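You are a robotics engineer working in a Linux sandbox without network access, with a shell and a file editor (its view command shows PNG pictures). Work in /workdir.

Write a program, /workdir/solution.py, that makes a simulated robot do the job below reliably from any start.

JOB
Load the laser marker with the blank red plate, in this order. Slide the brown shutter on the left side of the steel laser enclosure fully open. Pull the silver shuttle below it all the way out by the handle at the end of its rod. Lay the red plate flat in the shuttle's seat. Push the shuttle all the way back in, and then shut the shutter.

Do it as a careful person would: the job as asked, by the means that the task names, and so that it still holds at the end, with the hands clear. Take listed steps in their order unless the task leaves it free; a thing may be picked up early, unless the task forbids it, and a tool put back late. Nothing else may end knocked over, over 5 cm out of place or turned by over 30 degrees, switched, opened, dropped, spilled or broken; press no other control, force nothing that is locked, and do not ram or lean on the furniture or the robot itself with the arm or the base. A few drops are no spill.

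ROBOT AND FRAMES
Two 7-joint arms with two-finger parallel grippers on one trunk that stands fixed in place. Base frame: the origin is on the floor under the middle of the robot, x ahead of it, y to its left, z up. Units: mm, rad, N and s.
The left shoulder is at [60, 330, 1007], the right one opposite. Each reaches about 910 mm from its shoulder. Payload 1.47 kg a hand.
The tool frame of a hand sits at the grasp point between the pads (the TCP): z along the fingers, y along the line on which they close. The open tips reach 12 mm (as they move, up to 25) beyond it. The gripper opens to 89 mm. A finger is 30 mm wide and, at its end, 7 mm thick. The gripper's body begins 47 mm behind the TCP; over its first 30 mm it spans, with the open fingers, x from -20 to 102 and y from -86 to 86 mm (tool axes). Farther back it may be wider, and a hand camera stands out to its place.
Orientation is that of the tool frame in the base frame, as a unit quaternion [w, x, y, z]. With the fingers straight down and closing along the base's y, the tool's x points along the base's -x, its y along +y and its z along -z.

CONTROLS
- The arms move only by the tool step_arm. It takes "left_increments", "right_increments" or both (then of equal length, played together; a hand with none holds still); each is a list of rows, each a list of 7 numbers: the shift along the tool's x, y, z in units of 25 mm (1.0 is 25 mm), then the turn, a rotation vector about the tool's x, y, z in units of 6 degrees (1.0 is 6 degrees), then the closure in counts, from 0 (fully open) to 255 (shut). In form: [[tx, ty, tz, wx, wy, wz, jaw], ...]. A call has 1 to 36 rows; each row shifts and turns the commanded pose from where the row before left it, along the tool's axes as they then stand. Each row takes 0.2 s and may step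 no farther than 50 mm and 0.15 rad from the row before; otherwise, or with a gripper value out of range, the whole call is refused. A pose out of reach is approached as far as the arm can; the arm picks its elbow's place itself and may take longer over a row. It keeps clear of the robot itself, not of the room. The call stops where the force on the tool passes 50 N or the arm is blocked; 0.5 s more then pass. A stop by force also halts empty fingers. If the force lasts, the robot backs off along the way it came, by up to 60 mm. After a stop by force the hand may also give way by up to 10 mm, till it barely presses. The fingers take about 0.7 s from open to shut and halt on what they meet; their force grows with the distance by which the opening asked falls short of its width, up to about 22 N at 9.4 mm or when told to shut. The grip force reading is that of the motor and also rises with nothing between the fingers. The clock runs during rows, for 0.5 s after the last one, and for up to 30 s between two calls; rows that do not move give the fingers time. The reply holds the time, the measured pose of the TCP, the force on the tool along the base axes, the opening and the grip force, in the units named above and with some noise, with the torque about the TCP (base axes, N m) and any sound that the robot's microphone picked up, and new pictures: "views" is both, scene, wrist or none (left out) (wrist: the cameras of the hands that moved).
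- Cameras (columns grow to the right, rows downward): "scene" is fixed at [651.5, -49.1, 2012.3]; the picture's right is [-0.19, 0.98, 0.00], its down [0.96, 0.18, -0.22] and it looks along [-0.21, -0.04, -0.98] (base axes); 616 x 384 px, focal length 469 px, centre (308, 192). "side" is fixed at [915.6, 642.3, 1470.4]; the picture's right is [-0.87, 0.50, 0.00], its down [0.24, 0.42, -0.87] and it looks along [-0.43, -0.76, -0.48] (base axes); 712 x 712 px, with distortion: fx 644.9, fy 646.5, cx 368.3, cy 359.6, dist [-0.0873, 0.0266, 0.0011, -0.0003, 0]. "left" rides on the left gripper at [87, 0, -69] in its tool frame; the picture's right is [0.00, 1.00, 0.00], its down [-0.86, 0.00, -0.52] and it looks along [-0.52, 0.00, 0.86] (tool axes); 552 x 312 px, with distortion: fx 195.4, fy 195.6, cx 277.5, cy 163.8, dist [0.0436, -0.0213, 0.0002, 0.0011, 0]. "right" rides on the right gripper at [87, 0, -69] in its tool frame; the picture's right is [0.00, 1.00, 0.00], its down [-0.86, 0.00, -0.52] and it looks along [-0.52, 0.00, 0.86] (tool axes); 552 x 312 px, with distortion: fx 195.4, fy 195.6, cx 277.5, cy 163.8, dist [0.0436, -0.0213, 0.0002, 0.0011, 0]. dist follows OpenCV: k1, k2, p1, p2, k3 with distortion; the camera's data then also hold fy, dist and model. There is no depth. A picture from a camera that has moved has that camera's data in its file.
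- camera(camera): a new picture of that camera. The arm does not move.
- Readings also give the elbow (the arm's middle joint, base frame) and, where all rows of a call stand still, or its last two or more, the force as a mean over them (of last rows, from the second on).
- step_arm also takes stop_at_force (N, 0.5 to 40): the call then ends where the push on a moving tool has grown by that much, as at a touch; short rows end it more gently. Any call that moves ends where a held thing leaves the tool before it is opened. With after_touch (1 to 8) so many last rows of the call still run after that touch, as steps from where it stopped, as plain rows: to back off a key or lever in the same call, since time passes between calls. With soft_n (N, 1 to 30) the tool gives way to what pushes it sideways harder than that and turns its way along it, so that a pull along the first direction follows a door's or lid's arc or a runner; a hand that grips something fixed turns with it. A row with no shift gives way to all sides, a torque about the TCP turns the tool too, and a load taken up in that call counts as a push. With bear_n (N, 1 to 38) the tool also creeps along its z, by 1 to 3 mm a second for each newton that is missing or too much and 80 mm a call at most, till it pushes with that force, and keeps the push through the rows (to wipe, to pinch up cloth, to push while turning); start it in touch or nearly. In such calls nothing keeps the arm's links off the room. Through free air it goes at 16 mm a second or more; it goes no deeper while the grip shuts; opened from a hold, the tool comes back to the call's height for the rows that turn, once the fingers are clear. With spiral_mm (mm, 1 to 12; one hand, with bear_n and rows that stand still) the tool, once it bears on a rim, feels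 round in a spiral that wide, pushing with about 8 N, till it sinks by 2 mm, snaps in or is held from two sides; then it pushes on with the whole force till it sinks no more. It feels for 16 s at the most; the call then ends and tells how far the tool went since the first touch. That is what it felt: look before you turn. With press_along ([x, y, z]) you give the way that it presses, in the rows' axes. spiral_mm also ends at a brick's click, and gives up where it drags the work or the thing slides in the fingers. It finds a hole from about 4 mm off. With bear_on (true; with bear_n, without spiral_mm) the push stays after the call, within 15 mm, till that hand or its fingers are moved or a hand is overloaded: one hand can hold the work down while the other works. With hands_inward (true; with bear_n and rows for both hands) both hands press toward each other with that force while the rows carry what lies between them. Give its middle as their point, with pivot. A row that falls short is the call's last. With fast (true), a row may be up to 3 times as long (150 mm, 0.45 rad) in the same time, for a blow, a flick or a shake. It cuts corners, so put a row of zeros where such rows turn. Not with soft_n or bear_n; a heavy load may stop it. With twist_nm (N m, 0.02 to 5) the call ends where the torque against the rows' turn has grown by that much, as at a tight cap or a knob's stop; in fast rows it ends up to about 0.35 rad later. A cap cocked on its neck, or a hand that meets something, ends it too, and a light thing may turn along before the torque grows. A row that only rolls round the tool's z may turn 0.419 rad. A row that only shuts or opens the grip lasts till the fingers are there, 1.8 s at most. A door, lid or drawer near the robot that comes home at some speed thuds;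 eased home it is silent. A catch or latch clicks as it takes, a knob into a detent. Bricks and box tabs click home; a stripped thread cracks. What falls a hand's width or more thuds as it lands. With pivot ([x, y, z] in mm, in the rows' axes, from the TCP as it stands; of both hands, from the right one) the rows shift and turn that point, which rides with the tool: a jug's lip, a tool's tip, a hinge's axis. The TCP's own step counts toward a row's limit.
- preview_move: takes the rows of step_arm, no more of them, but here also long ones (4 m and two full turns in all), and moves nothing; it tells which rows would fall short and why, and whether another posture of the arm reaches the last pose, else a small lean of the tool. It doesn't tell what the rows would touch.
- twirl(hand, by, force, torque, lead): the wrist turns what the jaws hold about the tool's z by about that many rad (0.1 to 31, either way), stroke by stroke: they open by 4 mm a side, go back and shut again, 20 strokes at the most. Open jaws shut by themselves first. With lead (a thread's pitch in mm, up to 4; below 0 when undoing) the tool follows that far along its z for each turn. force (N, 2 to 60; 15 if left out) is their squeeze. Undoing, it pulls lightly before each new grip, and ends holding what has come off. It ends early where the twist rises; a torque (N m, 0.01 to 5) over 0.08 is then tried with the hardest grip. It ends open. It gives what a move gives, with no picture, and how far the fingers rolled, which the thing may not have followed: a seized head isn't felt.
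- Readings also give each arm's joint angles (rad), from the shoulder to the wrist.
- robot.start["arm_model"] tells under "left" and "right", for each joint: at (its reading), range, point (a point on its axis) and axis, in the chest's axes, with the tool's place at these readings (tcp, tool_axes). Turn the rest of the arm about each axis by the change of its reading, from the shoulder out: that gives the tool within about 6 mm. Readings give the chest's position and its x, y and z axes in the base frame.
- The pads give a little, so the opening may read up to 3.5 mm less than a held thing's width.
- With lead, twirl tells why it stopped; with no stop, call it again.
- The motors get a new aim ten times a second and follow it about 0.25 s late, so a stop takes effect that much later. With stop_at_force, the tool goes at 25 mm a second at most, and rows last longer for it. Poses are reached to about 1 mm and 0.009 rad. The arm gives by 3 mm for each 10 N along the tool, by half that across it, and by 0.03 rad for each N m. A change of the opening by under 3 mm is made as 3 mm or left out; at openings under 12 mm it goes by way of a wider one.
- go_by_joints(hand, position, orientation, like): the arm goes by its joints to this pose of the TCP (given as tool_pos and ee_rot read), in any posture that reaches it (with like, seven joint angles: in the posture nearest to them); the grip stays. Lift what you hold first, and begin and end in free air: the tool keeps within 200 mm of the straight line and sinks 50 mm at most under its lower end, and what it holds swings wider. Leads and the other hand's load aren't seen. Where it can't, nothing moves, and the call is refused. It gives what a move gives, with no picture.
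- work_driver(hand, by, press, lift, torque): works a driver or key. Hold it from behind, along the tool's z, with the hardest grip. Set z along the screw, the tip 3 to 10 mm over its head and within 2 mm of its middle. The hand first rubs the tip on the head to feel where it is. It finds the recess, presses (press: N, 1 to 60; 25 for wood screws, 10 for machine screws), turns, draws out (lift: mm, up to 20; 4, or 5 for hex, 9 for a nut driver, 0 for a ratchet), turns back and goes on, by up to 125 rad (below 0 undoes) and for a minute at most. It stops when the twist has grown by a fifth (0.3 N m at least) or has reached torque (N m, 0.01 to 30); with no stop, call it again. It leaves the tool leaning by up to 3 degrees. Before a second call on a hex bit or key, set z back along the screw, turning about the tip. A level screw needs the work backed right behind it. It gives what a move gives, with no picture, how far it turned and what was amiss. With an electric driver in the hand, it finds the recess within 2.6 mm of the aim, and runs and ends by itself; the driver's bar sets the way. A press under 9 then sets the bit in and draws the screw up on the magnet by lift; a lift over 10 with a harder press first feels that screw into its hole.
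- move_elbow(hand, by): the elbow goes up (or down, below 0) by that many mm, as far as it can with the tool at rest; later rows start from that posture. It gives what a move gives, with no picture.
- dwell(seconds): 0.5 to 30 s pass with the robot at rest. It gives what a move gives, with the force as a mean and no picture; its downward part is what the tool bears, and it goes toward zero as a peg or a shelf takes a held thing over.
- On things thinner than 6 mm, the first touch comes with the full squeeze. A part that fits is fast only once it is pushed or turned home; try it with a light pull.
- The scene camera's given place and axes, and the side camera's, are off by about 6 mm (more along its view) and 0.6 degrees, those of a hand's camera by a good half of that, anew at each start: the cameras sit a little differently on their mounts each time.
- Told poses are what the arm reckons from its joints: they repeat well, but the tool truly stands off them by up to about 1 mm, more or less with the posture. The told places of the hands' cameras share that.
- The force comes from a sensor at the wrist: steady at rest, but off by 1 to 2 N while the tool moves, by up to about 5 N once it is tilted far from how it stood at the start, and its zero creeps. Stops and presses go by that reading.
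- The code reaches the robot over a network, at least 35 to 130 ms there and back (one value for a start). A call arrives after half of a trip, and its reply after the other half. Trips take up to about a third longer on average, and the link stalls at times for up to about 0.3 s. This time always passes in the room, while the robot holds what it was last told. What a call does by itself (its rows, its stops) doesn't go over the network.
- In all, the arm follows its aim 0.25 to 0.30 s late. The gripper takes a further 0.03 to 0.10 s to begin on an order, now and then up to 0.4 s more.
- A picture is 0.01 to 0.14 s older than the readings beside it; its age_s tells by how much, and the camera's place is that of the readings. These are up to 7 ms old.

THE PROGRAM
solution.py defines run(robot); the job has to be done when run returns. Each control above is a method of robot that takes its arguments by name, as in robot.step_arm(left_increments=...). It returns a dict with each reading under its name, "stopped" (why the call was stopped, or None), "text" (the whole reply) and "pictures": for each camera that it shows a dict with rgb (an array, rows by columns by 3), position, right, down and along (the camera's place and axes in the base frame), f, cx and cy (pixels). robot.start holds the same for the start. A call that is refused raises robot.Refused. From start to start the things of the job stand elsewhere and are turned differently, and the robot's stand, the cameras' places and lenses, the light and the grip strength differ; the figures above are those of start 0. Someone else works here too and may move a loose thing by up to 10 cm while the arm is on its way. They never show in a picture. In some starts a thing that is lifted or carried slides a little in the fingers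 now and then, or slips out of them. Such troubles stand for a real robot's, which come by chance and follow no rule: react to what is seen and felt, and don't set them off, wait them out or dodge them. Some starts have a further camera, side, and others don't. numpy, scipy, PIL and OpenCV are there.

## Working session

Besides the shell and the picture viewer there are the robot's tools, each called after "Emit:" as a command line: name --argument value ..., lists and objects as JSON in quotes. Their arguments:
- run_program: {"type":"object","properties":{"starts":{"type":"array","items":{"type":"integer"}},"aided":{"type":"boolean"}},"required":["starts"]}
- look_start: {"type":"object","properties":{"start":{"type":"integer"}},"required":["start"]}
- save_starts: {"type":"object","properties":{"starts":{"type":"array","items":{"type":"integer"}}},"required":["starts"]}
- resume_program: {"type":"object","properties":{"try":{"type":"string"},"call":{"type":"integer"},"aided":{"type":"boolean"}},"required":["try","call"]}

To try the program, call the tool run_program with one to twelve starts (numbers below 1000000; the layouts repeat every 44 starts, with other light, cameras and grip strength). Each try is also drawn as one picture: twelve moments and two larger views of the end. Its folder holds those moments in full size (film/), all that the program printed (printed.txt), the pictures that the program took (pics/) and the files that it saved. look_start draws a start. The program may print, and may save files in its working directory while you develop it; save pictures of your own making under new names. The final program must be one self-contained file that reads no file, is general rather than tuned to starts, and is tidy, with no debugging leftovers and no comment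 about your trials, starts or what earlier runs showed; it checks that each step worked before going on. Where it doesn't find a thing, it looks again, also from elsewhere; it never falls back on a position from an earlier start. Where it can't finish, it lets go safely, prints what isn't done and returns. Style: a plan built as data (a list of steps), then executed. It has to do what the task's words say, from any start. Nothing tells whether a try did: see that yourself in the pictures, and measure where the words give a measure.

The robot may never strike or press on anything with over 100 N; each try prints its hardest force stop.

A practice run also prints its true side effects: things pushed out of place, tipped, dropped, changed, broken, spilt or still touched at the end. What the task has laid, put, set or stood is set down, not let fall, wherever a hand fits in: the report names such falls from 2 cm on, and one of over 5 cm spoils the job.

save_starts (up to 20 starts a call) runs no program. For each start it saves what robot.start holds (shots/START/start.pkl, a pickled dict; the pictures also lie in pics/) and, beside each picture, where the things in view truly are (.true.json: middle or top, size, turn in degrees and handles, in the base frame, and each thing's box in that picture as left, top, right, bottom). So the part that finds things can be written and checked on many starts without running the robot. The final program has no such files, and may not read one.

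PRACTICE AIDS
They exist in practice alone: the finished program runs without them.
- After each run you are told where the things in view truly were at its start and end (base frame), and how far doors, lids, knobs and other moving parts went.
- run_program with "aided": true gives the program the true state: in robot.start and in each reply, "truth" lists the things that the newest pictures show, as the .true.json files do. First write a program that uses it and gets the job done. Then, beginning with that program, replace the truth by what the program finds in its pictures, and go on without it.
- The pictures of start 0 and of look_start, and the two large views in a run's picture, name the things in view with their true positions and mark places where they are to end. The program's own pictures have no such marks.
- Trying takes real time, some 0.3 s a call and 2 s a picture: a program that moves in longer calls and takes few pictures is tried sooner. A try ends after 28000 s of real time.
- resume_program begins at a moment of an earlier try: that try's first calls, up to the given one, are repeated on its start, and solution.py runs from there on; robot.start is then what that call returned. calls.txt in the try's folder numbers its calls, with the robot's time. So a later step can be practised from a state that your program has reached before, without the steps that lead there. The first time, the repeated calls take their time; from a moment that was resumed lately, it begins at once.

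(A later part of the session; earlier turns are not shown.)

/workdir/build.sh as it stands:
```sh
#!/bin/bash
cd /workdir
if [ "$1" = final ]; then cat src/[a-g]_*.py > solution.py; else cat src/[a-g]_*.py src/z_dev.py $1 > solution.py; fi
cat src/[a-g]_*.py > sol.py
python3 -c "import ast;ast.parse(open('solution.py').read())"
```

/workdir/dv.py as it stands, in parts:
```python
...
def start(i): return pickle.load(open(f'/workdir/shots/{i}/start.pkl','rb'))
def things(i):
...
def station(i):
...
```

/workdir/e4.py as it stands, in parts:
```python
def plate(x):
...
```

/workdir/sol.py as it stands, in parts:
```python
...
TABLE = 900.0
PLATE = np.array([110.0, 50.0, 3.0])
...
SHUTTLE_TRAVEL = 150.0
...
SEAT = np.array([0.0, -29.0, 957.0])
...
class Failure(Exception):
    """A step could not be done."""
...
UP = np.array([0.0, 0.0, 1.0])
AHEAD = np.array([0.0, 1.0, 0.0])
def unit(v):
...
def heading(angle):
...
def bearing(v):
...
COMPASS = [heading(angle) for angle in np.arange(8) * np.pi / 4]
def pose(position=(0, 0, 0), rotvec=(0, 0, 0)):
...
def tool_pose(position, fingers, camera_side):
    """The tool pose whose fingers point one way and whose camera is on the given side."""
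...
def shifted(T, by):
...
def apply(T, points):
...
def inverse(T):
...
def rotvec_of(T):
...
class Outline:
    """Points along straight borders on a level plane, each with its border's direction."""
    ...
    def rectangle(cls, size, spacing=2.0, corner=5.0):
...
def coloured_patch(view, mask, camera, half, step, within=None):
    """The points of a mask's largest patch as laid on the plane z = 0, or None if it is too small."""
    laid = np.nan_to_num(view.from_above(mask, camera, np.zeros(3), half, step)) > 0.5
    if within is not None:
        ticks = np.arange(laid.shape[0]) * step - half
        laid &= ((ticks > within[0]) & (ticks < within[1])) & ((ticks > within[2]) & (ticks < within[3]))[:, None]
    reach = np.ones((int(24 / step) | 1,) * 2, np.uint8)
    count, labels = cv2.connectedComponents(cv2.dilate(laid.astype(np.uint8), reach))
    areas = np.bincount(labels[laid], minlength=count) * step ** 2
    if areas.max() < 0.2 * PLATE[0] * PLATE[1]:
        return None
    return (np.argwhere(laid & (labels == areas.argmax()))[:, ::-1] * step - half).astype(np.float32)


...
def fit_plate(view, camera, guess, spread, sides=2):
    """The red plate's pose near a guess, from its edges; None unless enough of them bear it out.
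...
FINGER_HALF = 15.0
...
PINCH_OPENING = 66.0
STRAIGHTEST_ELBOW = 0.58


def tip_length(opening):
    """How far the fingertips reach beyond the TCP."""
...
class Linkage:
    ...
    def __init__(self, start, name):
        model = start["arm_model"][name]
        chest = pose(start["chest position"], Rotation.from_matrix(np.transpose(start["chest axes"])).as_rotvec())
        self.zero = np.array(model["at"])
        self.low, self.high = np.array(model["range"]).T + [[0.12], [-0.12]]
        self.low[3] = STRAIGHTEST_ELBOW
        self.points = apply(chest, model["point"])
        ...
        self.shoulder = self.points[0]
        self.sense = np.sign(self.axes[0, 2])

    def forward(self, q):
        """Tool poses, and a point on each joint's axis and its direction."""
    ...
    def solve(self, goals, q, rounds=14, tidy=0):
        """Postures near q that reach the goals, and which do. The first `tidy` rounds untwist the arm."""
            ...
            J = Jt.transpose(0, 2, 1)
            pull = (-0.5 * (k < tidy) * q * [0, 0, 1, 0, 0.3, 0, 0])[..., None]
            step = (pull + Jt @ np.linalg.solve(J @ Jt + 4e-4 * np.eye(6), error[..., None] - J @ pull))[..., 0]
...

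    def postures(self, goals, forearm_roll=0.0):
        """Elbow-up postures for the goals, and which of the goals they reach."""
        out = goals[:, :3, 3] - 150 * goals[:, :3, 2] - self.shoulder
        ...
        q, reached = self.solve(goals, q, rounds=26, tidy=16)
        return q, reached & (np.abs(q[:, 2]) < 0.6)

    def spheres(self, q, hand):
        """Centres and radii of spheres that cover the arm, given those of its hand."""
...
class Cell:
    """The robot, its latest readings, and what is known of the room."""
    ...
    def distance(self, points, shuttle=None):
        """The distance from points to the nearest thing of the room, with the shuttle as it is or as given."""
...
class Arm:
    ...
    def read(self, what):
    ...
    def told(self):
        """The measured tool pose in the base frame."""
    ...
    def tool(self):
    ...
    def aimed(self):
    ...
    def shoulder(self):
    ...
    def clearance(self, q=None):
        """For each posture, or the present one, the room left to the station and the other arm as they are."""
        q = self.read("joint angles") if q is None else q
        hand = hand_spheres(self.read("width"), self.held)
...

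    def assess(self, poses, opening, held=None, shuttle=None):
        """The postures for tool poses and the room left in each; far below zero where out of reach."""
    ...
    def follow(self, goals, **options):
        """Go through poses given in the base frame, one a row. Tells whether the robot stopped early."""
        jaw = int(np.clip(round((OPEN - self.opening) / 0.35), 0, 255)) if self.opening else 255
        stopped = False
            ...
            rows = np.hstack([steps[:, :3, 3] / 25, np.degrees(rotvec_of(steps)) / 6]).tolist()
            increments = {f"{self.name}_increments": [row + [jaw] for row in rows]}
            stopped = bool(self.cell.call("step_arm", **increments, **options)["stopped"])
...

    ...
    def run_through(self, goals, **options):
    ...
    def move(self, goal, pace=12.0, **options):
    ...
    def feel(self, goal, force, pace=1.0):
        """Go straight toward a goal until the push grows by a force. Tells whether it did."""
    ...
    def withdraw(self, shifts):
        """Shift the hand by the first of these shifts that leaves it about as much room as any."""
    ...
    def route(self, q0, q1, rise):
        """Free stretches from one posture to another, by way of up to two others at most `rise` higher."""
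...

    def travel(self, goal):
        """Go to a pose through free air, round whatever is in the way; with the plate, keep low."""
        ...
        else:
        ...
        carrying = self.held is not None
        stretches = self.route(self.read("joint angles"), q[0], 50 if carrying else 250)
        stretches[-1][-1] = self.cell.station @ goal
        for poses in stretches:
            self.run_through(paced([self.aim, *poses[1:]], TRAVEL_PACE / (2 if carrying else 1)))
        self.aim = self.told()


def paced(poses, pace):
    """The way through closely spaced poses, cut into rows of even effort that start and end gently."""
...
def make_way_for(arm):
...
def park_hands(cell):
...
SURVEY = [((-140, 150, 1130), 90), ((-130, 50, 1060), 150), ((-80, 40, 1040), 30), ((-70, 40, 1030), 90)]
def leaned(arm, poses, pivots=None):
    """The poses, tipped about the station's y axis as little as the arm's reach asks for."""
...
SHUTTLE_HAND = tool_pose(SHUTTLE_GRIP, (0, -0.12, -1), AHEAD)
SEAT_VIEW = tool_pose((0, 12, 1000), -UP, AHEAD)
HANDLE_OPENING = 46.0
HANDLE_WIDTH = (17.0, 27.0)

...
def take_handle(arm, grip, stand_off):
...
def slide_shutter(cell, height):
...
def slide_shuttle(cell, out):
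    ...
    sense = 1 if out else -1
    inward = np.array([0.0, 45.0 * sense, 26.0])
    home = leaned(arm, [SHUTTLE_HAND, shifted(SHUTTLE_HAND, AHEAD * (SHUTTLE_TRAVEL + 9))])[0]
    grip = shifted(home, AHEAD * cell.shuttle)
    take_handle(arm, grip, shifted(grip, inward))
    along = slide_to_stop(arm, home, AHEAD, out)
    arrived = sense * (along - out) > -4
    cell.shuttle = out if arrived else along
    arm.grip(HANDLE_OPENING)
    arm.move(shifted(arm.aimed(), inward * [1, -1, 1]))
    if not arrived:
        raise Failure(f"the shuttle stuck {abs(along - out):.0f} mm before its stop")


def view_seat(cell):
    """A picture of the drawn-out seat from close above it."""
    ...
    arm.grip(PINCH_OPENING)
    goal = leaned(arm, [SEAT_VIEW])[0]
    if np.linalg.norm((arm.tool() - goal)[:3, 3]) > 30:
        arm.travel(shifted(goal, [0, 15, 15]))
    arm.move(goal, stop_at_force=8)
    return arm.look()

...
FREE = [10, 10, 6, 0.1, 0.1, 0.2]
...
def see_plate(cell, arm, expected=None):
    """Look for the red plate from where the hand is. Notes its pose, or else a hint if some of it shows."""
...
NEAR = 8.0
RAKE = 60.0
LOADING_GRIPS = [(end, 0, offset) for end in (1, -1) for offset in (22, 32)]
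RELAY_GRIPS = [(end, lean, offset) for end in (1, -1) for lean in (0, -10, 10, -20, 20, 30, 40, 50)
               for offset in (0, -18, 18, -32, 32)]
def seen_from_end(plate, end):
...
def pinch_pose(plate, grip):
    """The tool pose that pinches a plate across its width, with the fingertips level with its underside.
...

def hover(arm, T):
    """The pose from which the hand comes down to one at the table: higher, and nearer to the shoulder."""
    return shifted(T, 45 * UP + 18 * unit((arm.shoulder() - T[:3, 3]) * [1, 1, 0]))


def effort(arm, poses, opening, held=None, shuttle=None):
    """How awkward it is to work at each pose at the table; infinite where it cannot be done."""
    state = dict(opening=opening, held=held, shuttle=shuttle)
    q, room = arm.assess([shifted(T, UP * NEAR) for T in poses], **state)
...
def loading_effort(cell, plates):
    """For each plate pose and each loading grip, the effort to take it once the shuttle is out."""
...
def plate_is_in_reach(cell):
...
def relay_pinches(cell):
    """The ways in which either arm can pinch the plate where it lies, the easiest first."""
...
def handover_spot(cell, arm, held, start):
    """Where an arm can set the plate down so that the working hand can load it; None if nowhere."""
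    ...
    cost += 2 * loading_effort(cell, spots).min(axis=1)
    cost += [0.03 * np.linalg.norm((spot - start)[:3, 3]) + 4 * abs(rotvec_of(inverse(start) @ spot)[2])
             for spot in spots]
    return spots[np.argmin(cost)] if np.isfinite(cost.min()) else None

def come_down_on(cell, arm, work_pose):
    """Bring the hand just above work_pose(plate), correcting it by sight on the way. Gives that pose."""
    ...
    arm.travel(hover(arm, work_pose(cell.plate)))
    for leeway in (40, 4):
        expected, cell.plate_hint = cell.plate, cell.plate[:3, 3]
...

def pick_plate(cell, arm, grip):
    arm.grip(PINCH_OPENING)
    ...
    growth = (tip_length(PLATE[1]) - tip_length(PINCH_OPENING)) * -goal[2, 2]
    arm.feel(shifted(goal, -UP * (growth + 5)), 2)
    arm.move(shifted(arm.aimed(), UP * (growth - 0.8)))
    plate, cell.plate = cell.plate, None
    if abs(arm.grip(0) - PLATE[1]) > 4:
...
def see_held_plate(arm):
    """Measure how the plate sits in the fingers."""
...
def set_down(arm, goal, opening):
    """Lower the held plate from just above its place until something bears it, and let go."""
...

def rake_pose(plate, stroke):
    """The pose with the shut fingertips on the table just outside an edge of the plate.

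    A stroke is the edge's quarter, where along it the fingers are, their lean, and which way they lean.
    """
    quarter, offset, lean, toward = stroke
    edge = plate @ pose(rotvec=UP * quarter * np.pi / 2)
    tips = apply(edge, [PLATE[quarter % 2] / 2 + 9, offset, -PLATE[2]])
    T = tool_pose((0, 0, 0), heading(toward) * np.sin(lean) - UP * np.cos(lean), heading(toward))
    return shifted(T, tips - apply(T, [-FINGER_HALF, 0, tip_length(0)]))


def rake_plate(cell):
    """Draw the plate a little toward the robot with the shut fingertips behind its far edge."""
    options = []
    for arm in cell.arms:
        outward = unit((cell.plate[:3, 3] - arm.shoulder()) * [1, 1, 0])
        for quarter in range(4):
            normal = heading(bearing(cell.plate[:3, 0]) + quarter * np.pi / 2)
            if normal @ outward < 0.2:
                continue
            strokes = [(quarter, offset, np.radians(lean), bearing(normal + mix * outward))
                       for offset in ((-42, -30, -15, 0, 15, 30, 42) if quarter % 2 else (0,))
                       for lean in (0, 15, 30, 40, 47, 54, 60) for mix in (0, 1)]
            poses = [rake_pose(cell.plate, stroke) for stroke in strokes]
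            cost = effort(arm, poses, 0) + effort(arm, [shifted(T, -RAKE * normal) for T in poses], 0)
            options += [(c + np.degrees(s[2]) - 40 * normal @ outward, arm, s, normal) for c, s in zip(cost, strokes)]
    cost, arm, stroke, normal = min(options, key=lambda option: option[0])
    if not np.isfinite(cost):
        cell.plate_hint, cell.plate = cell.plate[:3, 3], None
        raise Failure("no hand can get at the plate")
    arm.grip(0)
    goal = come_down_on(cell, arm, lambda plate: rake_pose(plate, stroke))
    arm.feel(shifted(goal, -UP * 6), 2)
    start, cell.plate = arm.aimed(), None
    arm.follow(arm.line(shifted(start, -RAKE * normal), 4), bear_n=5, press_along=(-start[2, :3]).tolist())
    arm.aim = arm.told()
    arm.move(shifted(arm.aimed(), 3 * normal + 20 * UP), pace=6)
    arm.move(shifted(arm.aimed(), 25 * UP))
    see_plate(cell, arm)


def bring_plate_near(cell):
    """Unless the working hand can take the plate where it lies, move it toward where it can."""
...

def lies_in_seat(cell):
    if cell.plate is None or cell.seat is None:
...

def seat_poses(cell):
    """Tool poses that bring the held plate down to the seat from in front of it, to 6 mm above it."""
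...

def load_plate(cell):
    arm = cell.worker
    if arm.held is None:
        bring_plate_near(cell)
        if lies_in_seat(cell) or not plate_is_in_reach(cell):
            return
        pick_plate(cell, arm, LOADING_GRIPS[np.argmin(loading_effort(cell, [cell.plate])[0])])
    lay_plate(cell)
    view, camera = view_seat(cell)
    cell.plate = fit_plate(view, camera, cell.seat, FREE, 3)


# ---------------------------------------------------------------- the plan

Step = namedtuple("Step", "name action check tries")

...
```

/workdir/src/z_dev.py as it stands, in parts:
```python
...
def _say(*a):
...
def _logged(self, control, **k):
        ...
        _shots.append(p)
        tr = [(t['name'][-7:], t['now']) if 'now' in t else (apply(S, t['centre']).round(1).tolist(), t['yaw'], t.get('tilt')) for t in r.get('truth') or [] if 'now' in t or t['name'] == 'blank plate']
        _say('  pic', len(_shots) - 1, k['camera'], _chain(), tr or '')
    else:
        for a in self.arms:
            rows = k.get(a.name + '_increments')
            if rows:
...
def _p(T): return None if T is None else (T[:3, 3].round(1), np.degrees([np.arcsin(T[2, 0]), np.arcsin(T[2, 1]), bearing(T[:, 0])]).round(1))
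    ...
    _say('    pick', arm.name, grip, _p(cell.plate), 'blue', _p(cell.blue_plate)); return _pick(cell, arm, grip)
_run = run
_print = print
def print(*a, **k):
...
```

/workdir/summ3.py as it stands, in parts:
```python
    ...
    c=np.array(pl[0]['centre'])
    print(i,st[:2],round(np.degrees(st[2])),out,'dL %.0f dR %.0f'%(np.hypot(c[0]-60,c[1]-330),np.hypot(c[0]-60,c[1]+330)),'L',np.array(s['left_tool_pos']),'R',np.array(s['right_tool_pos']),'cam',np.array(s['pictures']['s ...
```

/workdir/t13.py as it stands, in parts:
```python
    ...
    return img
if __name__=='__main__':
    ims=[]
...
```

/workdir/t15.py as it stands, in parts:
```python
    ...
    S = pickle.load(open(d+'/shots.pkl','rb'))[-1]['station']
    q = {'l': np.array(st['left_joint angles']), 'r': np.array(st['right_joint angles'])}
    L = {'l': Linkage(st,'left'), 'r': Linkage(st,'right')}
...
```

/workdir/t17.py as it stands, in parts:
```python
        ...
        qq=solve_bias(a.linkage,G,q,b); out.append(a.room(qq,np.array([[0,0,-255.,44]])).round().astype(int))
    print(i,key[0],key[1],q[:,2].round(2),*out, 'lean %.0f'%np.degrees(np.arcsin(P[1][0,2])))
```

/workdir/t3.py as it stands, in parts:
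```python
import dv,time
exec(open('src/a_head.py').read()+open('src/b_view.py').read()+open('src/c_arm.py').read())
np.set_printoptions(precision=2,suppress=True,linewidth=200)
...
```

```bash
cd /workdir && cp -r src src_v2 && python3 - <<'EOF'
def sub(p, pairs):
    s=open(p).read()
    for a,b in pairs:
        assert s.count(a)==1, (p, a, s.count(a))
        s=s.replace(a,b)
    open(p,'w').write(s)

sub('src/c_arm.py', [
("STRAIGHTEST_ELBOW = 0.58\n", "STRAIGHTEST_ELBOW = 0.58\nELBOW_ASIDE = 0.3\n"),
("        self.sense = np.sign(self.axes[0, 2])\n", "        self.sense = np.sign(self.axes[0, 2])\n        self.rest = np.array([0, 0, -self.sense * ELBOW_ASIDE, 0, 0, 0, 0])\n"),
("(-0.5 * (k < tidy) * q * [0, 0, 1, 0, 0.3, 0, 0])", "(0.5 * (k < tidy) * (self.rest - q) * [0, 0, 1, 0, 0.1, 0, 0])"),
('''    def postures(self, goals, forearm_roll=0.0):
        """Elbow-up postures for the goals, and which of the goals they reach."""''',
'''    def track(self, goals, q):
        """The postures that the robot takes from q through the goals: it turns its joints as little as it can."""
        postures = [np.atleast_2d(q)]
        for goal in goals:
            postures.append(self.solve(goal[None], postures[-1], rounds=4)[0])
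        return np.vstack(postures)

    def postures(self, goals, forearm_roll=0.0):
        """Postures for the goals with the elbow up and away from the enclosure, and which goals they reach."""'''),
("reached & (np.abs(q[:, 2]) < 0.6)", "reached & (np.abs(q - self.rest)[:, 2] < 0.6)"),
])

sub('src/d_move.py', [
('''        jaw = int(np.clip(''', '''        if self.cell.station is not None:
            room = self.room(self.linkage.track(goals, self.read("joint angles")), np.zeros((0, 4)))
            if room.min() < min(room[0] - 2, 2):
                raise Failure(f"the {self.name} arm's elbow or wrist would touch the station")
        jaw = int(np.clip('''),
('''            return None
        return goals
''', '''            return None
        return goals if self.clearance(self.linkage.track(goals, q0)).min() > margin - 5 else None
'''),
('''    def travel(self, goal):''', '''    def untwist(self):
        """Swing the elbow back to its usual place, from which long ways draw it, with the tool at rest."""
        for _ in range(4):
            now = self.read("joint angles")
            q, reached = self.linkage.solve(self.told()[None], now[None], tidy=2)
            if not reached[0] or np.abs(q - now).max() < 0.15 or self.clearance(np.linspace(now, q[0], 9)).min() < 15:
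                break
            reply = self.cell.call("go_by_joints", hand=self.name, like=q[0].tolist(),
                                   position=self.read("tool_pos").tolist(), orientation=self.read("ee_rot").tolist())
            self.aim = self.told()
            if reply["stopped"]:
                raise Failure(f"the {self.name} arm met something as it swung its elbow")

    def travel(self, goal):'''),
('''        stretches = self.route(self.read("joint angles"), q[0], 50 if carrying else 250)
''', '''        if not carrying:
            self.untwist()
        stretches = self.route(self.read("joint angles"), q[0], 12 if carrying else 250)
'''),
('''(2 if carrying else 1)))
''', '''(2 if carrying else 1)))
            if not carrying:
                self.untwist()
'''),
])

sub('src/e_station.py', [
("HANDLE_WIDTH = (17.0, 27.0)", "HANDLE_WIDTH = (17.0, 31.0)"),
('''    inward = np.array([0.0, 45.0 * sense, 26.0])
    home = leaned(arm, [SHUTTLE_HAND, shifted(SHUTTLE_HAND, AHEAD * (SHUTTLE_TRAVEL + 9))])[0]
    grip = shifted(home, AHEAD * cell.shuttle)
    take_handle(arm, grip, shifted(grip, inward))
''', '''    home = leaned(arm, [SHUTTLE_HAND, shifted(SHUTTLE_HAND, AHEAD * (SHUTTLE_TRAVEL + 9))])[0]

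    def stand_off():
        return shifted(home, AHEAD * (cell.shuttle + (45 if cell.shuttle < SHUTTLE_TRAVEL / 2 else -45)) + 26 * UP)

    take_handle(arm, shifted(home, AHEAD * cell.shuttle), stand_off())
'''),
("    arm.move(shifted(arm.aimed(), inward * [1, -1, 1]))\n", "    arm.move(stand_off())\n"),
('''    goal = leaned(arm, [SEAT_VIEW])[0]
    if np.linalg.norm((arm.tool() - goal)[:3, 3]) > 30:
        arm.travel(shifted(goal, [0, 15, 15]))
''', '''    goal, before = leaned(arm, [SEAT_VIEW, shifted(SEAT_VIEW, [0, 15, 12])])
    if np.linalg.norm((arm.tool() - goal)[:3, 3]) > 30:
        arm.travel(before)
'''),
])

s=open('src/f_plate.py').read()
def between(a,b): return s[s.index(a):s.index(b)]
sub('src/f_plate.py', [
(between('def hover(', 'def effort('), '''def hover(arm, T):
    """The pose from which the hand comes down to one at the table, or to one at the shuttle."""
    if T[2, 3] > SEAT[2] + 10:
        return shifted(T, 17 * UP + 8 * AHEAD)
    return shifted(T, 38 * UP + 16 * unit((arm.shoulder() - T[:3, 3]) * [1, 1, 0]))


'''),
('''    cost += [0.03 * np.linalg.norm((spot - start)[:3, 3]) + 4 * abs(rotvec_of(inverse(start) @ spot)[2])
             for spot in spots]
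''', '''    cost += [0.03 * np.linalg.norm((spot - start)[:3, 3]) + 4 * abs(rotvec_of(inverse(start) @ spot)[2])
             + 0.08 * np.linalg.norm(spot[:3, 3] - HANDY_SPOT) for spot in spots]
'''),
("RAKE = 60.0\n", "RAKE = 60.0\nHANDY_SPOT = np.array([-110.0, 200.0, TABLE])\n"),
(between('    for leeway in (40, 4):', 'def pick_plate('), '''    for looks in range(4):
        expected, cell.plate_hint = cell.plate, cell.plate[:3, 3]
        see_plate(cell, arm, expected)
        if cell.plate is None:
            raise Failure("the plate is not where it was")
        cell.plate = seen_from_end(cell.plate, cell.plate[:3, 0] @ expected[:3, 0])
        goal = work_pose(cell.plate)
        moved = np.linalg.norm((goal - work_pose(expected))[:3, 3])
        if moved > 40 or not np.isfinite(effort(arm, [goal], arm.opening)[0]):
            break
        if moved > 8:
            arm.travel(hover(arm, goal))
        arm.move(shifted(goal, UP * NEAR), stop_at_force=6)
        if looks and moved < 4:
            return goal
    raise Failure(f"the plate lies {moved:.0f} mm from where it was expected")


'''),
('''    arm.feel(shifted(goal, -UP * (growth + 5)), 2)
    arm.move(shifted(arm.aimed(), UP * (growth - 0.8)))
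''', '''    touched = arm.feel(shifted(goal, -UP * (growth + 5)), 2)
    arm.move(shifted(arm.aimed(), UP * (growth - 0.8 if touched else growth + 3)))
'''),
(between('def seat_poses(', 'def load_plate('), '''def seat_poses(cell, way):
    """The tool poses that take the held plate through these offsets from the seat."""
    arm = cell.worker
    plates = [shifted(cell.seat, offset) for offset in way]
    poses = [leaned(arm, [plate @ inverse(arm.held)], [plate[:3, 3]])[0] for plate in plates]
    if arm.assess(poses, PLATE[1], arm.held)[1].min() < 0:
        raise Failure("the plate sits too awkwardly in the fingers")
    return poses


def lay_plate(cell, way):
    arm = cell.worker
    arm.travel(seat_poses(cell, way)[0])
    see_held_plate(arm)
    arm.run_through(paced([arm.aim, *cell.station @ seat_poses(cell, way)[:-1]], 10))
    for looks in range(4):
        see_held_plate(arm)
        goal = seat_poses(cell, way[-1:])[0]
        if looks and np.linalg.norm((goal - arm.tool())[:2, 3]) < 0.7:
            break
        arm.move(goal @ inverse(arm.tool()) @ arm.aimed(), pace=4, stop_at_force=5)
    set_down(arm, shifted(arm.aimed(), -UP * way[-1][2]), 61)


'''),
(s[s.index('def load_plate('):], '''def load_plate(cell):
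    arm = cell.worker
    bring_plate_near(cell)
    if lies_in_seat(cell) or not plate_is_in_reach(cell):
        return
    if cell.shuttle != SHUTTLE_TRAVEL:
        slide_shuttle(cell, SHUTTLE_TRAVEL)
    way = WAY_IN[-2:] if lies_on_shuttle(cell) else WAY_IN
    pick_plate(cell, arm, LOADING_GRIPS[np.argmin(loading_effort(cell, [cell.plate])[0])])
    lay_plate(cell, way)
    view, camera = view_seat(cell)
    cell.plate = fit_plate(view, camera, cell.seat, FREE, 3)


'''),
('''def lies_in_seat(cell):''', '''# Offsets from the seat: low over the mat, up, in between the handle and the light barrier, and
# along the rod, so that a plate that slips has the least way to fall.
WAY_IN = [(-110, 150, -22), (-95, 140, 15), (-40, 101, 15), (0, 100, 14), (0, 12, 13), (0, 0, 7)]


def lies_on_shuttle(cell):
    return cell.plate[2, 3] > SEAT[2] - 10


def lies_in_seat(cell):'''),
(between('def rake_pose(', 'def bring_plate_near('), '''def rake_pose(plate, stroke):
    """The pose with the shut fingertips just outside an edge of the plate, level with its underside.

    A stroke is the edge's quarter, where along it the fingers are, their lean, and which way they lean.
    """
    quarter, offset, lean, toward = stroke
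    edge = plate @ pose(rotvec=UP * quarter * np.pi / 2)
    tips = apply(edge, [PLATE[quarter % 2] / 2, offset, -PLATE[2]]) + 10 * heading(bearing(edge[:, 0]))
    T = tool_pose((0, 0, 0), heading(toward) * np.sin(lean) - UP * np.cos(lean), heading(toward))
    return shifted(T, tips - apply(T, [-FINGER_HALF, 0, tip_length(0)]))


def rake_strokes(cell):
    """The ways in which either arm can push the plate by an edge, as (cost, arm, stroke, shift)."""
    options = []
    middle = apply(cell.plate, Outline.rectangle(PLATE - 16).points)
    for quarter, length in itertools.product(range(4), (RAKE, RAKE / 2)):
        normal = heading(bearing((cell.plate @ pose(rotvec=UP * quarter * np.pi / 2))[:, 0]))
        shift = -length * normal
        gain = np.linalg.norm(cell.plate[:3, 3] - HANDY_SPOT) - np.linalg.norm(cell.plate[:3, 3] + shift - HANDY_SPOT)
        if (cell.distance(middle + shift) < 1).sum() > (cell.distance(middle) < 1).sum():
            continue
        for arm in cell.arms:
            outward = unit((cell.plate[:3, 3] - arm.shoulder()) * [1, 1, 0])
            ways = [normal, normal + outward] if normal @ outward > 0.2 else [normal, -normal, outward]
            strokes = [(quarter, offset, np.radians(lean), bearing(way))
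                       for offset in ((-42, -30, -15, 0, 15, 30, 42) if quarter % 2 else (-15, 0, 15))
                       for lean in (0, 15, 30, 40, 47, 54, 60) for way in ways]
            poses = [rake_pose(cell.plate, stroke) for stroke in strokes]
            cost = sum(effort(arm, [shifted(T, share * shift) for T in poses], 0) for share in (0, 0.5, 1)) / 2
            options += [(c + np.degrees(s[2]) + 0.3 * abs(s[1]) - 1.5 * gain, arm, s, shift)
                        for c, s in zip(cost, strokes) if np.isfinite(c)]
    return options


def rake_plate(cell, arm, stroke, shift):
    """Push the plate along the table with the shut fingertips behind one of its edges."""
    arm.grip(0)
    goal = come_down_on(cell, arm, lambda plate: rake_pose(plate, stroke))
    touched = arm.feel(shifted(goal, -UP * 6), 2)
    start, cell.plate = arm.aimed(), None
    bearing_down = dict(bear_n=4, press_along=(-start[2, :3]).tolist()) if touched else {}
    arm.follow(arm.line(shifted(start, shift), 4), stop_at_force=14, **bearing_down)
    arm.aim = arm.told()
    arm.move(shifted(arm.aimed(), 16 * UP - 3 * unit(shift)), pace=6)
    arm.move(hover(arm, shifted(arm.aimed(), -16 * UP)))
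    see_plate(cell, arm)


'''),
('''    rake_plate(cell)
''', '''    strokes = rake_strokes(cell)
    if cell.shuttle and not lies_on_shuttle(cell) and not any(cost < 60 for cost, *_ in strokes):
        print("  the shuttle goes in for a moment, to make room at the plate")
        slide_shuttle(cell, 0.0)
    elif strokes:
        rake_plate(cell, *min(strokes, key=lambda option: option[0])[1:])
    else:
        cell.plate_hint, cell.plate = cell.plate[:3, 3], None
        raise Failure("no hand can get at the plate")
'''),
])
sub('src/z_dev.py', [
("    else:\n        for a in self.arms:", "    elif control == 'go_by_joints':\n        a = next(a for a in self.arms if a.name == k['hand'])\n        _say('%.1f' % r['t'], a.name[0], 'untwist', 0, (S @ a.told())[:3, 3].round(1), 'q', a.read('joint angles'), r['stopped'] or '')\n    else:\n        for a in self.arms:"),
("_run = run\n", "_rake = rake_plate\ndef rake_plate(cell, arm, stroke, shift):\n    _say('    rake', arm.name, stroke[:2], np.degrees(stroke[2:]), shift, _p(cell.plate)); return _rake(cell, arm, stroke, shift)\n_run = run\n"),
])
EOF
./build.sh; cat > t4.py <<'EOF'
import dv,time,sys,traceback
from sol import *
np.set_printoptions(precision=2,suppress=True,linewidth=200)
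class R: pass
def cell_for(i):
    r=R(); r.start=dv.start(i); c=Cell(r); st=dv.station(i); c.station=pose([*st[:2],0],UP*st[2]); c.worker=c.arms[1]
    c.seat=pose(SEAT+[1.5,-0.7,0],UP*np.pi/2); c.worst=1e3; c.swings=0
    def put(a,T,q): c.readings.update({a.name+'_joint angles':q,a.name+'_tool_pos':T[:3,3],a.name+'_ee_rot':np.roll(Rotation.from_matrix(T[:3,:3]).as_quat(),1),a.name+'_width':a.opening or (50 if a.held is not None else 22)})
    def call(control,**k):
        for a in c.arms:
            if k.get('hand')==a.name: put(a,a.told(),np.array(k['like'])); c.swings+=1
            rows=k.get(a.name+'_increments')
            if rows:
                T=a.aim.copy(); q=a.read('joint angles')[None]
                for row in rows:
                    assert np.linalg.norm(row[:3])<=2 and np.linalg.norm(row[3:6])*6<8.59,row
                    T=T@pose(np.array(row[:3])*25,np.radians(row[3:6])*6); q,ok=a.linkage.solve(T[None],q,10)
                    if not ok[0]: print('   IKFAIL',q,(inverse(c.station)@T)[:3,3])
                    c.worst=min(c.worst,a.room(q,np.zeros((0,4)))[0])
                put(a,T,q[0]); c.n+=1
        return {'stopped':None}
    c.call=call; c.n=0
    P=[inverse(c.station)@pose(np.add(t['centre'],[0,0,2]),UP*np.radians(t['yaw'])) for t in dv.things(i) if t['name']=='blank plate']
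    c.plate=P[0]; c.blue_plate=P[1] if len(P)>1 else None
    return c
def mock_pick(c,x,g):
    x.grip(66); make_way_for(x); G=pinch_pose(c.plate,g); x.travel(hover(x,G)); x.move(shifted(G,UP*8)); x.held=inverse(G)@seen_from_end(c.plate,g[0]); x.grip(0)
    x.withdraw([(hover(x, G) - x.aimed())[:3, 3]] + [14 * UP + 80 * way for way in COMPASS])
def one(i):
    import sol
    sol.see_held_plate=lambda a:True
    c=cell_for(i); a=c.worker; t=time.time(); out=[]
    try:
        make_way_for(a)
        for p,az in SURVEY: a.travel(leaned(a,[tool_pose(p,-UP,heading(np.radians(az)))])[0])
        for _ in range(5):
            if plate_is_in_reach(c): break
            for x,g in relay_pinches(c)[:6]:
                s=seen_from_end(c.plate,g[0]); sp=handover_spot(c,x,inverse(pinch_pose(c.plate,g))@s,s)
                if sp is not None:
                    out.append((x.name,g,sp[:2,3].tolist(),round(np.degrees(bearing(sp[:,0])))))
                    mock_pick(c,x,g); G=sp@inverse(x.held); x.travel(hover(x,G)); x.grip(66); c.plate=sp; break
            else:
                cost,x,s,sh=min(rake_strokes(c),key=lambda o:o[0]); out.append(('rake',x.name,round(cost),s[:2],round(np.degrees(s[2])),sh[:2].round().tolist()))
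                x.grip(0); make_way_for(x); G=rake_pose(c.plate,s); x.travel(hover(x,G)); x.move(shifted(G,UP*2)); x.move(shifted(G,sh+2*UP)); x.move(hover(x,x.aimed())); c.plate=shifted(c.plate,sh*0.7)
        slide_shutter(c,100.); slide_shuttle(c,150.); out.append('lean %.0f'%np.degrees(np.arcsin(a.tool()[0,2])))
        a.look=lambda:None; view_seat(c)
        mock_pick(c,a,LOADING_GRIPS[np.argmin(loading_effort(c,[c.plate])[0])])
        P=seat_poses(c,WAY_IN); out.append(np.degrees(np.arcsin([T[0,2] for T in P])).round().astype(int)); out.append(a.assess(P,50,a.held)[1].round().astype(int))
        lay_plate(c,WAY_IN); view_seat(c)
        slide_shuttle(c,0.); slide_shutter(c,0.); park_hands(c)
    except (Failure,ValueError) as e: out.append(e); out.append(traceback.format_exc().split('\n')[1:-3:3])
    return ' '.join(map(str,(i,c.n,'swings',c.swings,'link room %.0f'%c.worst,'%.0fs'%(time.time()-t),*out)))
if __name__=='__main__':
    from multiprocessing import Pool
    with Pool(4) as p:
        for line in p.imap(one,list(map(int,sys.argv[1:])) or range(44)): print(line,flush=True)
EOF
nproc; OMP_NUM_THREADS=1 python3 t4.py
```

```text
2
0 66 swings 4 link room 6 5s ('left', (-1, 0, 0), [-100.0, 210.0], -120) lean 2 [0 0 0 0 0 0] [20 12  7 11  9  4]
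1 53 swings 1 link room 16 2s lean 0 [0 0 0 0 0 0] [20 12  7 11 10  4]
2 53 swings 2 link room 8 2s lean 0 [0 0 0 0 0 0] [20 12  7 11 10  4]
3 64 swings 11 link room 10 5s ('left', (1, 0, 0), [-100.0, 210.0], -60) lean 8 [0 0 0 0 0 0] [20 12  7 11  9  3]
4 64 swings 4 link room 11 5s ('left', (1, 30, -32), [-100.0, 210.0], -60) lean 0 [0 0 0 0 0 0] [20 12  7 11 10  4]
5 60 swings 6 link room 11 3s ('right', (-1, 20, -18), [-100.0, 210.0], 30) lean 8 [0 0 0 2 0 0] [20 12  7 10  9  3]
6 80 swings 13 link room 9 11s ('rake', 'left', -6, (1, 30), 54, [-60.0, 2.0]) ('rake', 'left', -23, (1, 0), 47, [-60.0, 2.0]) ('rake', 'left', -32, (1, 0), 30, [-60.0, 2.0]) ('left', (1, 50, 0), [-100.0, 210.0], -90) lean 8 [0 0 0 2 0 0] [20 12  7 10  9  3]
7 55 swings 3 link room 17 3s lean 0 [0 0 0 0 0 0] [20 12  7 11 10  4]
8 64 swings 4 link room 9 5s ('left', (-1, 0, 0), [-100.0, 210.0], -60) lean 0 [0 0 0 0 0 0] [20 12  7 11 10  4]
9 64 swings 11 link room 11 4s ('left', (-1, -20, 18), [-100.0, 210.0], 90) lean 0 [0 0 0 0 0 0] [20 12  7 11 10  4]
10 54 swings 1 link room 12 2s lean 0 [0 0 0 0 0 0] [20 12  7 11 10  4]
11 66 swings 4 link room 8 4s ('left', (1, 50, 0), [-100.0, 210.0], -90) lean 0 [0 0 0 0 0 0] [20 12  7 11 10  4]
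12 53 swings 4 link room 20 2s lean 0 [0 0 0 0 0 0] [20 12  7 11 10  4]
13 54 swings 1 link room 10 3s lean 0 [0 0 0 0 0 0] [20 12  7 11 10  4]
14 62 swings 3 link room 20 4s ('right', (-1, 10, -18), [-100.0, 210.0], 60) lean 0 [0 0 0 0 0 0] [20 12  7 11 10  4]
15 54 swings 4 link room 18 3s lean 0 [0 0 0 0 0 0] [20 12  7 11 10  4]
16 85 swings 12 link room 10 14s ('rake', 'left', -17, (1, 0), 54, [-60.0, 7.0]) ('rake', 'right', -37, (1, 0), 47, [-60.0, 7.0]) ('rake', 'left', -51, (1, 0), 30, [-60.0, 7.0]) ('right', (-1, 30, -18), [-100.0, 210.0], 90) lean 2 [0 0 0 0 0 0] [20 12  7 11  9  4]
17 64 swings 7 link room 8 5s ('left', (1, 0, 0), [-100.0, 210.0], 60) lean 0 [0 0 0 0 0 0] [20 12  7 11 10  4]
18 61 swings 7 link room 15 3s ('right', (1, 50, -32), [-100.0, 170.0], -90) lean 0 [0 0 0 0 0 0] [20 12  7 11  9  3]
19 53 swings 3 link room 14 2s lean 0 [0 0 0 0 0 0] [20 12  7 11 10  4]
20 53 swings 4 link room 14 2s lean 0 [0 0 0 0 0 0] [20 12  7 11 10  4]
21 53 swings 5 link room 14 2s lean 4 [0 0 0 0 0 0] [20 12  7 11  9  3]
22 66 swings 4 link room 9 5s ('left', (1, 0, 0), [-100.0, 210.0], -90) lean 0 [0 0 0 0 0 0] [20 12  7 11 10  4]
23 64 swings 10 link room 9 5s ('left', (1, -10, 18), [-100.0, 210.0], 90) lean 8 [0 0 0 0 0 0] [20 12  7 11  9  3]
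24 54 swings 1 link room 12 3s lean 0 [0 0 0 0 0 0] [20 12  7 11 10  4]
25 61 swings 4 link room 20 3s ('right', (1, 0, 0), [-100.0, 210.0], 90) lean 0 [0 0 0 0 0 0] [20 12  7 11 10  4]
26 64 swings 5 link room 11 5s ('left', (1, 0, 0), [-100.0, 210.0], -60) lean 0 [0 0 0 0 0 0] [20 12  7 11 10  4]
27 54 swings 4 link room 30 3s lean -0 [0 0 0 0 0 0] [20 12  7 11  9  3]
28 61 swings 10 link room 9 4s ('right', (-1, 40, -18), [-100.0, 210.0], -60) lean 14 [0 0 0 8 6 6] [20 12  7  8  7  1]
29 54 swings 0 link room 13 3s lean 0 [0 0 0 0 0 0] [20 12  7 11 10  4]
30 64 swings 10 link room 11 5s ('left', (1, 40, 0), [-100.0, 210.0], -30) lean 8 [0 0 0 2 0 0] [20 12  7 10  9  3]
31 55 swings 4 link room 10 2s lean 0 [0 0 0 0 0 0] [20 12  7 11 10  4]
32 64 swings 9 link room 5 5s ('left', (-1, 30, -18), [-100.0, 210.0], 60) lean 2 [0 0 0 0 0 0] [20 12  7 11  9  4]
33 64 swings 4 link room 11 4s ('left', (-1, 20, -18), [-100.0, 210.0], -60) lean 0 [0 0 0 0 0 0] [20 12  7 11 10  4]
34 55 swings 5 link room 7 3s lean 8 [0 0 0 2 0 0] [20 12  7 10  9  3]
35 53 swings 2 link room 12 3s lean 0 [0 0 0 0 0 0] [20 12  7 11 10  4]
36 61 swings 4 link room 15 3s ('right', (1, 0, 0), [-100.0, 210.0], 60) lean 0 [0 0 0 0 0 0] [20 12  7 11 10  4]
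37 61 swings 5 link room 11 4s ('right', (1, 0, -32), [-100.0, 210.0], -60) lean 0 [0 0 0 0 0 0] [20 12  7 11 10  4]
38 64 swings 3 link room 9 5s ('left', (-1, 0, -18), [-100.0, 210.0], -60) lean 0 [0 0 0 0 0 0] [20 12  7 11 10  4]
39 29 swings 1 link room 44 3s lean 0 [0 0 0 0 0 0] [20 12  7 11 10  4] there is no free way for the right arm ['  File "/workdir/t4.py", line 50, in one', '  File "/workdir/sol.py", line 1359, in lay_plate', '  File "/workdir/sol.py", line 720, in travel']
40 60 swings 3 link room 12 3s ('right', (-1, -20, 0), [-100.0, 210.0], -90) lean 0 [0 0 0 0 0 0] [20 12  7 11 10  4]
41 55 swings 2 link room 21 3s lean 0 [0 0 0 0 0 0] [20 12  7 11 10  4]
42 63 swings 4 link room 7 3s ('right', (-1, 0, 0), [-100.0, 210.0], 60) lean 2 [0 0 0 0 0 0] [20 12  7 11  9  4]
43 55 swings 6 link room 18 2s lean 0 [0 0 0 0 0 0] [20 12  7 11 10  4]
   IKFAIL [[ 2.38  0.38 -2.93  1.48 -0.11  2.2  -1.24]] [-397.16 -279.98 1268.82]
   IKFAIL [[ 2.2   0.39 -2.93  1.44 -0.04  2.17 -1.42]] [-409.2  -306.32 1280.07]
   IKFAIL [[ 2.02  0.39 -2.93  1.41  0.04  2.14 -1.6 ]] [-421.27 -332.74 1291.35]
   IKFAIL [[ 1.92  0.39 -2.93  1.39  0.09  2.13 -1.69]] [-427.31 -345.94 1297.  ]
```

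```bash
cd /workdir && python3 - <<'EOF'
s=open('t4.py').read()
s=s.replace("                    c.worst=min(c.worst,a.room(q,np.zeros((0,4)))[0])\n", """                    rm=a.room(q,np.zeros((0,4)))[0]
                    if rm<c.worst:
                        c.worst=rm; ce,ra=a.linkage.spheres(q,np.zeros((0,4))); p=apply(inverse(c.station),ce[0]); k_=np.argmin(c.distance(p)-ra); c.where=(k_,p[k_].round(),(inverse(c.station)@T)[:3,3].round(),q[0])
                if os.environ.get('V'): print(a.name[0],(inverse(c.station)@T)[:3,3].round(),q[0],len(rows))
""").replace("import dv,","import os,dv,").replace("'link room %.0f'%c.worst,","'link room %.0f'%c.worst,c.where if os.environ.get('V') else '',").replace("Pool(4)","Pool(2)")
s=s.replace("put(a,a.told(),np.array(k['like'])); c.swings+=1","put(a,a.told(),np.array(k['like'])); c.swings+=1; os.environ.get('V') and print('  swing',np.array(k['like']))")
open('t4.py','w').write(s)
EOF
V=1 python3 t4.py 32 | tail -1; V=1 python3 t4.py 0 | tail -1;  V=1 python3 t4.py 27 | cut -c1-200 | tail -64
```

```text
r [-427. -346. 1297.] [ 0.94 -0.79 -0.58  1.31 -0.64  2.42 -0.7 ] 16
r [-428. -346. 1297.] [ 1.15 -0.87 -0.53  1.28 -0.74  2.53 -0.55] 15
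27 54 swings 4 link room 30 (np.int64(11), array([ -85.,  -25., 1219.]), array([  1.,  -8., 972.]), array([-0.43, -0.02, -0.7 ,  2.05, -0.02,  1.11, -1.9 ])) 2s lean -0 [0 0 0 0 0 0] [20 12  7 11  9  
l [-763.  820. 1276.] [-0.09 -0.5  -0.05  1.57 -0.02  2.06  0.6 ] 36
l [-926.  885. 1297.] [-0.59 -0.38 -0.16  1.39 -0.07  2.12  1.66] 16
  swing [-0.76 -0.37 -0.07  1.39 -0.03  2.12  1.61]
r [-140.  150. 1130.] [ 0.14 -0.75 -0.54  2.08 -0.37  1.73 -1.12] 23
r [-130.   50. 1060.] [ 0.33 -1.08 -0.81  2.2  -0.72  1.79 -2.15] 11
r [ -80.   40. 1040.] [-0.04 -0.59 -0.82  2.17 -0.42  1.41 -0.43] 21
r [ -70.   40. 1030.] [ 0.22 -0.73 -0.97  2.15 -0.58  1.47 -1.33] 11
r [ -70.   40. 1030.] [ 0.22 -0.73 -0.97  2.15 -0.58  1.47 -1.33] 2
r [ -52.  -29. 1036.] [-0.46 -0.76 -0.62  2.97 -2.56  1.06  0.78] 21
r [ -14.  -61. 1026.] [-0.37 -0.53 -0.75  2.82 -2.67  1.05  0.94] 5
r [ -14.  -61. 1026.] [-0.37 -0.53 -0.75  2.82 -2.67  1.05  0.94] 2
r [ -14.  -61. 1134.] [-0.47 -0.75 -0.6   2.68 -2.43  0.83  0.58] 24
r [ -14.  -61. 1134.] [-0.47 -0.75 -0.6   2.68 -2.43  0.83  0.58] 2
r [ -52.  -29. 1144.] [-0.56 -0.94 -0.46  2.81 -2.27  0.83  0.44] 5
r [ -52.  -29. 1144.] [-0.56 -0.94 -0.46  2.81 -2.27  0.83  0.44] 2
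r [  -0.   47. 1011.] [-0.3  -0.14 -0.63  2.05 -0.22  1.2  -1.63] 20
r [  0.   2. 985.] [-0.34 -0.09 -0.7   2.07 -0.19  1.11 -1.74] 5
r [  0.   2. 985.] [-0.34 -0.09 -0.7   2.07 -0.19  1.11 -1.74] 2
r [ -0. 160. 985.] [-0.19 -0.13 -0.49  2.12 -0.2   1.16 -1.38] 30
r [  0. 160. 985.] [-0.19 -0.13 -0.49  2.12 -0.2   1.16 -1.38] 2
r [   0.  107. 1011.] [-0.24 -0.16 -0.55  2.06 -0.22  1.22 -1.49] 5
r [   0.  107. 1011.] [-0.24 -0.16 -0.55  2.06 -0.22  1.22 -1.49] 2
r [  -0.   27. 1012.] [-0.32 -0.11 -0.71  2.   -0.08  1.22 -1.78] 4
  swing [-0.5  -0.1  -0.54  2.   -0.05  1.22 -1.8 ]
r [   0.   12. 1000.] [-0.51 -0.07 -0.56  2.01 -0.04  1.19 -1.84] 2
r [  -0.   12. 1000.] [-0.51 -0.07 -0.56  2.01 -0.04  1.19 -1.84] 2
r [ 114.  107. 1012.] [-0.35  0.29 -0.6   1.6   0.15  1.3   1.58] 32
r [127. 151. 961.] [-0.18  0.4  -0.73  1.65  0.28  1.2   2.8 ] 13
  swing [-0.33  0.36 -0.53  1.65  0.19  1.19  2.86]
r [143. 151. 931.] [-0.36  0.44 -0.52  1.62  0.23  1.14  2.84] 3
r [143. 151. 931.] [-0.36  0.44 -0.52  1.62  0.23  1.14  2.84] 2
r [127. 151. 961.] [-0.33  0.36 -0.53  1.65  0.19  1.19  2.86] 5
r [-34. 341. 959.] [-0.21 -0.07 -0.15  2.14  0.02  1.08 -0.44] 36
r [-63. 375. 958.] [-0.13 -0.1  -0.11  2.18 -0.01  1.06 -1.02] 7
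r [-108.  142.  955.] [-0.37 -0.52 -0.4   2.52 -0.22  1.11 -1.4 ] 16
r [  2.   4. 990.] [-0.41 -0.06 -0.68  2.02 -0.04  1.16 -1.86] 25
r [  1.  -8. 984.] [-0.43 -0.03 -0.7   2.02 -0.02  1.15 -1.9 ] 4
r [  1.  -8. 972.] [-0.43 -0.02 -0.7   2.05 -0.02  1.11 -1.9 ] 16
r [  1.  -8. 972.] [-0.43 -0.02 -0.7   2.05 -0.02  1.11 -1.9 ] 2
r [  1.  -8. 980.] [-0.43 -0.03 -0.7   2.03 -0.02  1.14 -1.9 ] 3
r [  1.  -8. 980.] [-0.43 -0.03 -0.7   2.03 -0.02  1.14 -1.9 ] 2
r [  -0.   12. 1000.] [-0.4  -0.08 -0.67  2.01 -0.05  1.19 -1.84] 3
r [   0.   12. 1000.] [-0.4  -0.08 -0.67  2.01 -0.05  1.19 -1.84] 2
  swing [-0.56 -0.07 -0.51  2.01 -0.04  1.19 -1.85]
r [  -0.  107. 1011.] [-0.46 -0.15 -0.35  2.07 -0.18  1.22 -1.52] 4
r [  0. 152. 985.] [-0.42 -0.12 -0.29  2.12 -0.17  1.16 -1.42] 5
r [  0. 152. 985.] [-0.42 -0.12 -0.29  2.12 -0.17  1.16 -1.42] 2
r [ -0.  -6. 985.] [-0.57 -0.07 -0.5   2.07 -0.17  1.11 -1.78] 30
r [ -0.  -6. 985.] [-0.57 -0.07 -0.5   2.07 -0.17  1.11 -1.78] 2
r [   0.   47. 1011.] [-0.51 -0.13 -0.42  2.05 -0.18  1.2  -1.65] 5
r [   0.   47. 1011.] [-0.51 -0.13 -0.42  2.05 -0.18  1.2  -1.65] 2
r [ -52.  -29. 1136.] [-0.77 -0.86 -0.29  2.8  -2.3   0.7   0.61] 20
r [ -14.  -61. 1126.] [-0.7  -0.65 -0.41  2.67 -2.46  0.73  0.76] 5
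r [ -14.  -61. 1126.] [-0.7  -0.65 -0.41  2.67 -2.46  0.73  0.76] 2
r [ -14.  -61. 1018.] [-0.62 -0.41 -0.49  2.81 -2.66  1.01  1.1 ] 24
r [ -14.  -61. 1018.] [-0.62 -0.41 -0.49  2.81 -2.66  1.01  1.1 ] 2
r [ -52.  -29. 1028.] [-0.66 -0.65 -0.4   2.96 -2.55  0.99  0.95] 5
r [-167.  126. 1297.] [-0.19 -0.42 -0.38  1.39 -0.18  2.14 -1.33] 28
```

```bash
cd /workdir && sed -i "s/print('   IKFAIL',q/print('   IKFAIL',i,q/" t4.py && V=1 python3 t4.py 32 0 34 42 | grep swings | cut -c1-220; OMP_NUM_THREADS=1 python3 t4.py | grep IKF | head -3
```

```text
32 64 swings 9 link room 5 (np.int64(11), array([ -63.,  -68., 1219.]), array([  2.,  -8., 972.]), array([ 0.22,  0.51, -0.  ,  1.33,  0.  ,  1.3 , -1.36])) 3s ('left', (-1, 30, -18), [-100.0, 210.0], 60) lean 2 [0 0 0 0
0 66 swings 4 link room 6 (np.int64(11), array([ -66.,  -65., 1219.]), array([  2.,  -8., 972.]), array([ 0.32,  0.52, -0.15,  1.33,  0.08,  1.3 , -1.4 ])) 3s ('left', (-1, 0, 0), [-100.0, 210.0], -120) lean 2 [0 0 0 0 0
r [  0. 152. 985.]34 55 swings 5 link room 7 (np.int64(11), array([ -67.,  -63., 1219.]), array([  1.,  -8., 972.]), array([ 0.09,  0.71,  0.06,  1.01, -0.04,  1.42, -1.43])) 2s lean 8 [0 0 0 2 0 0] [20 12  7 10  9  3]
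42 63 swings 4 link room 7 (np.int64(11), array([ -68.,  -62., 1219.]), array([  2.,  -8., 972.]), array([ 0.41,  0.53, -0.27,  1.33,  0.14,  1.31, -1.44])) 2s ('right', (-1, 0, 0), [-100.0, 210.0], 60) lean 2 [0 0 0 0 0
   IKFAIL 16 [[ 2.38  0.38 -2.93  1.48 -0.11  2.2  -1.24]] [-397.16 -279.98 1268.82]
   IKFAIL 16 [[ 2.2   0.39 -2.93  1.44 -0.04  2.17 -1.42]] [-409.2  -306.32 1280.07]
   IKFAIL 16 [[ 2.02  0.39 -2.93  1.41  0.04  2.14 -1.6 ]] [-421.27 -332.74 1291.35]
```

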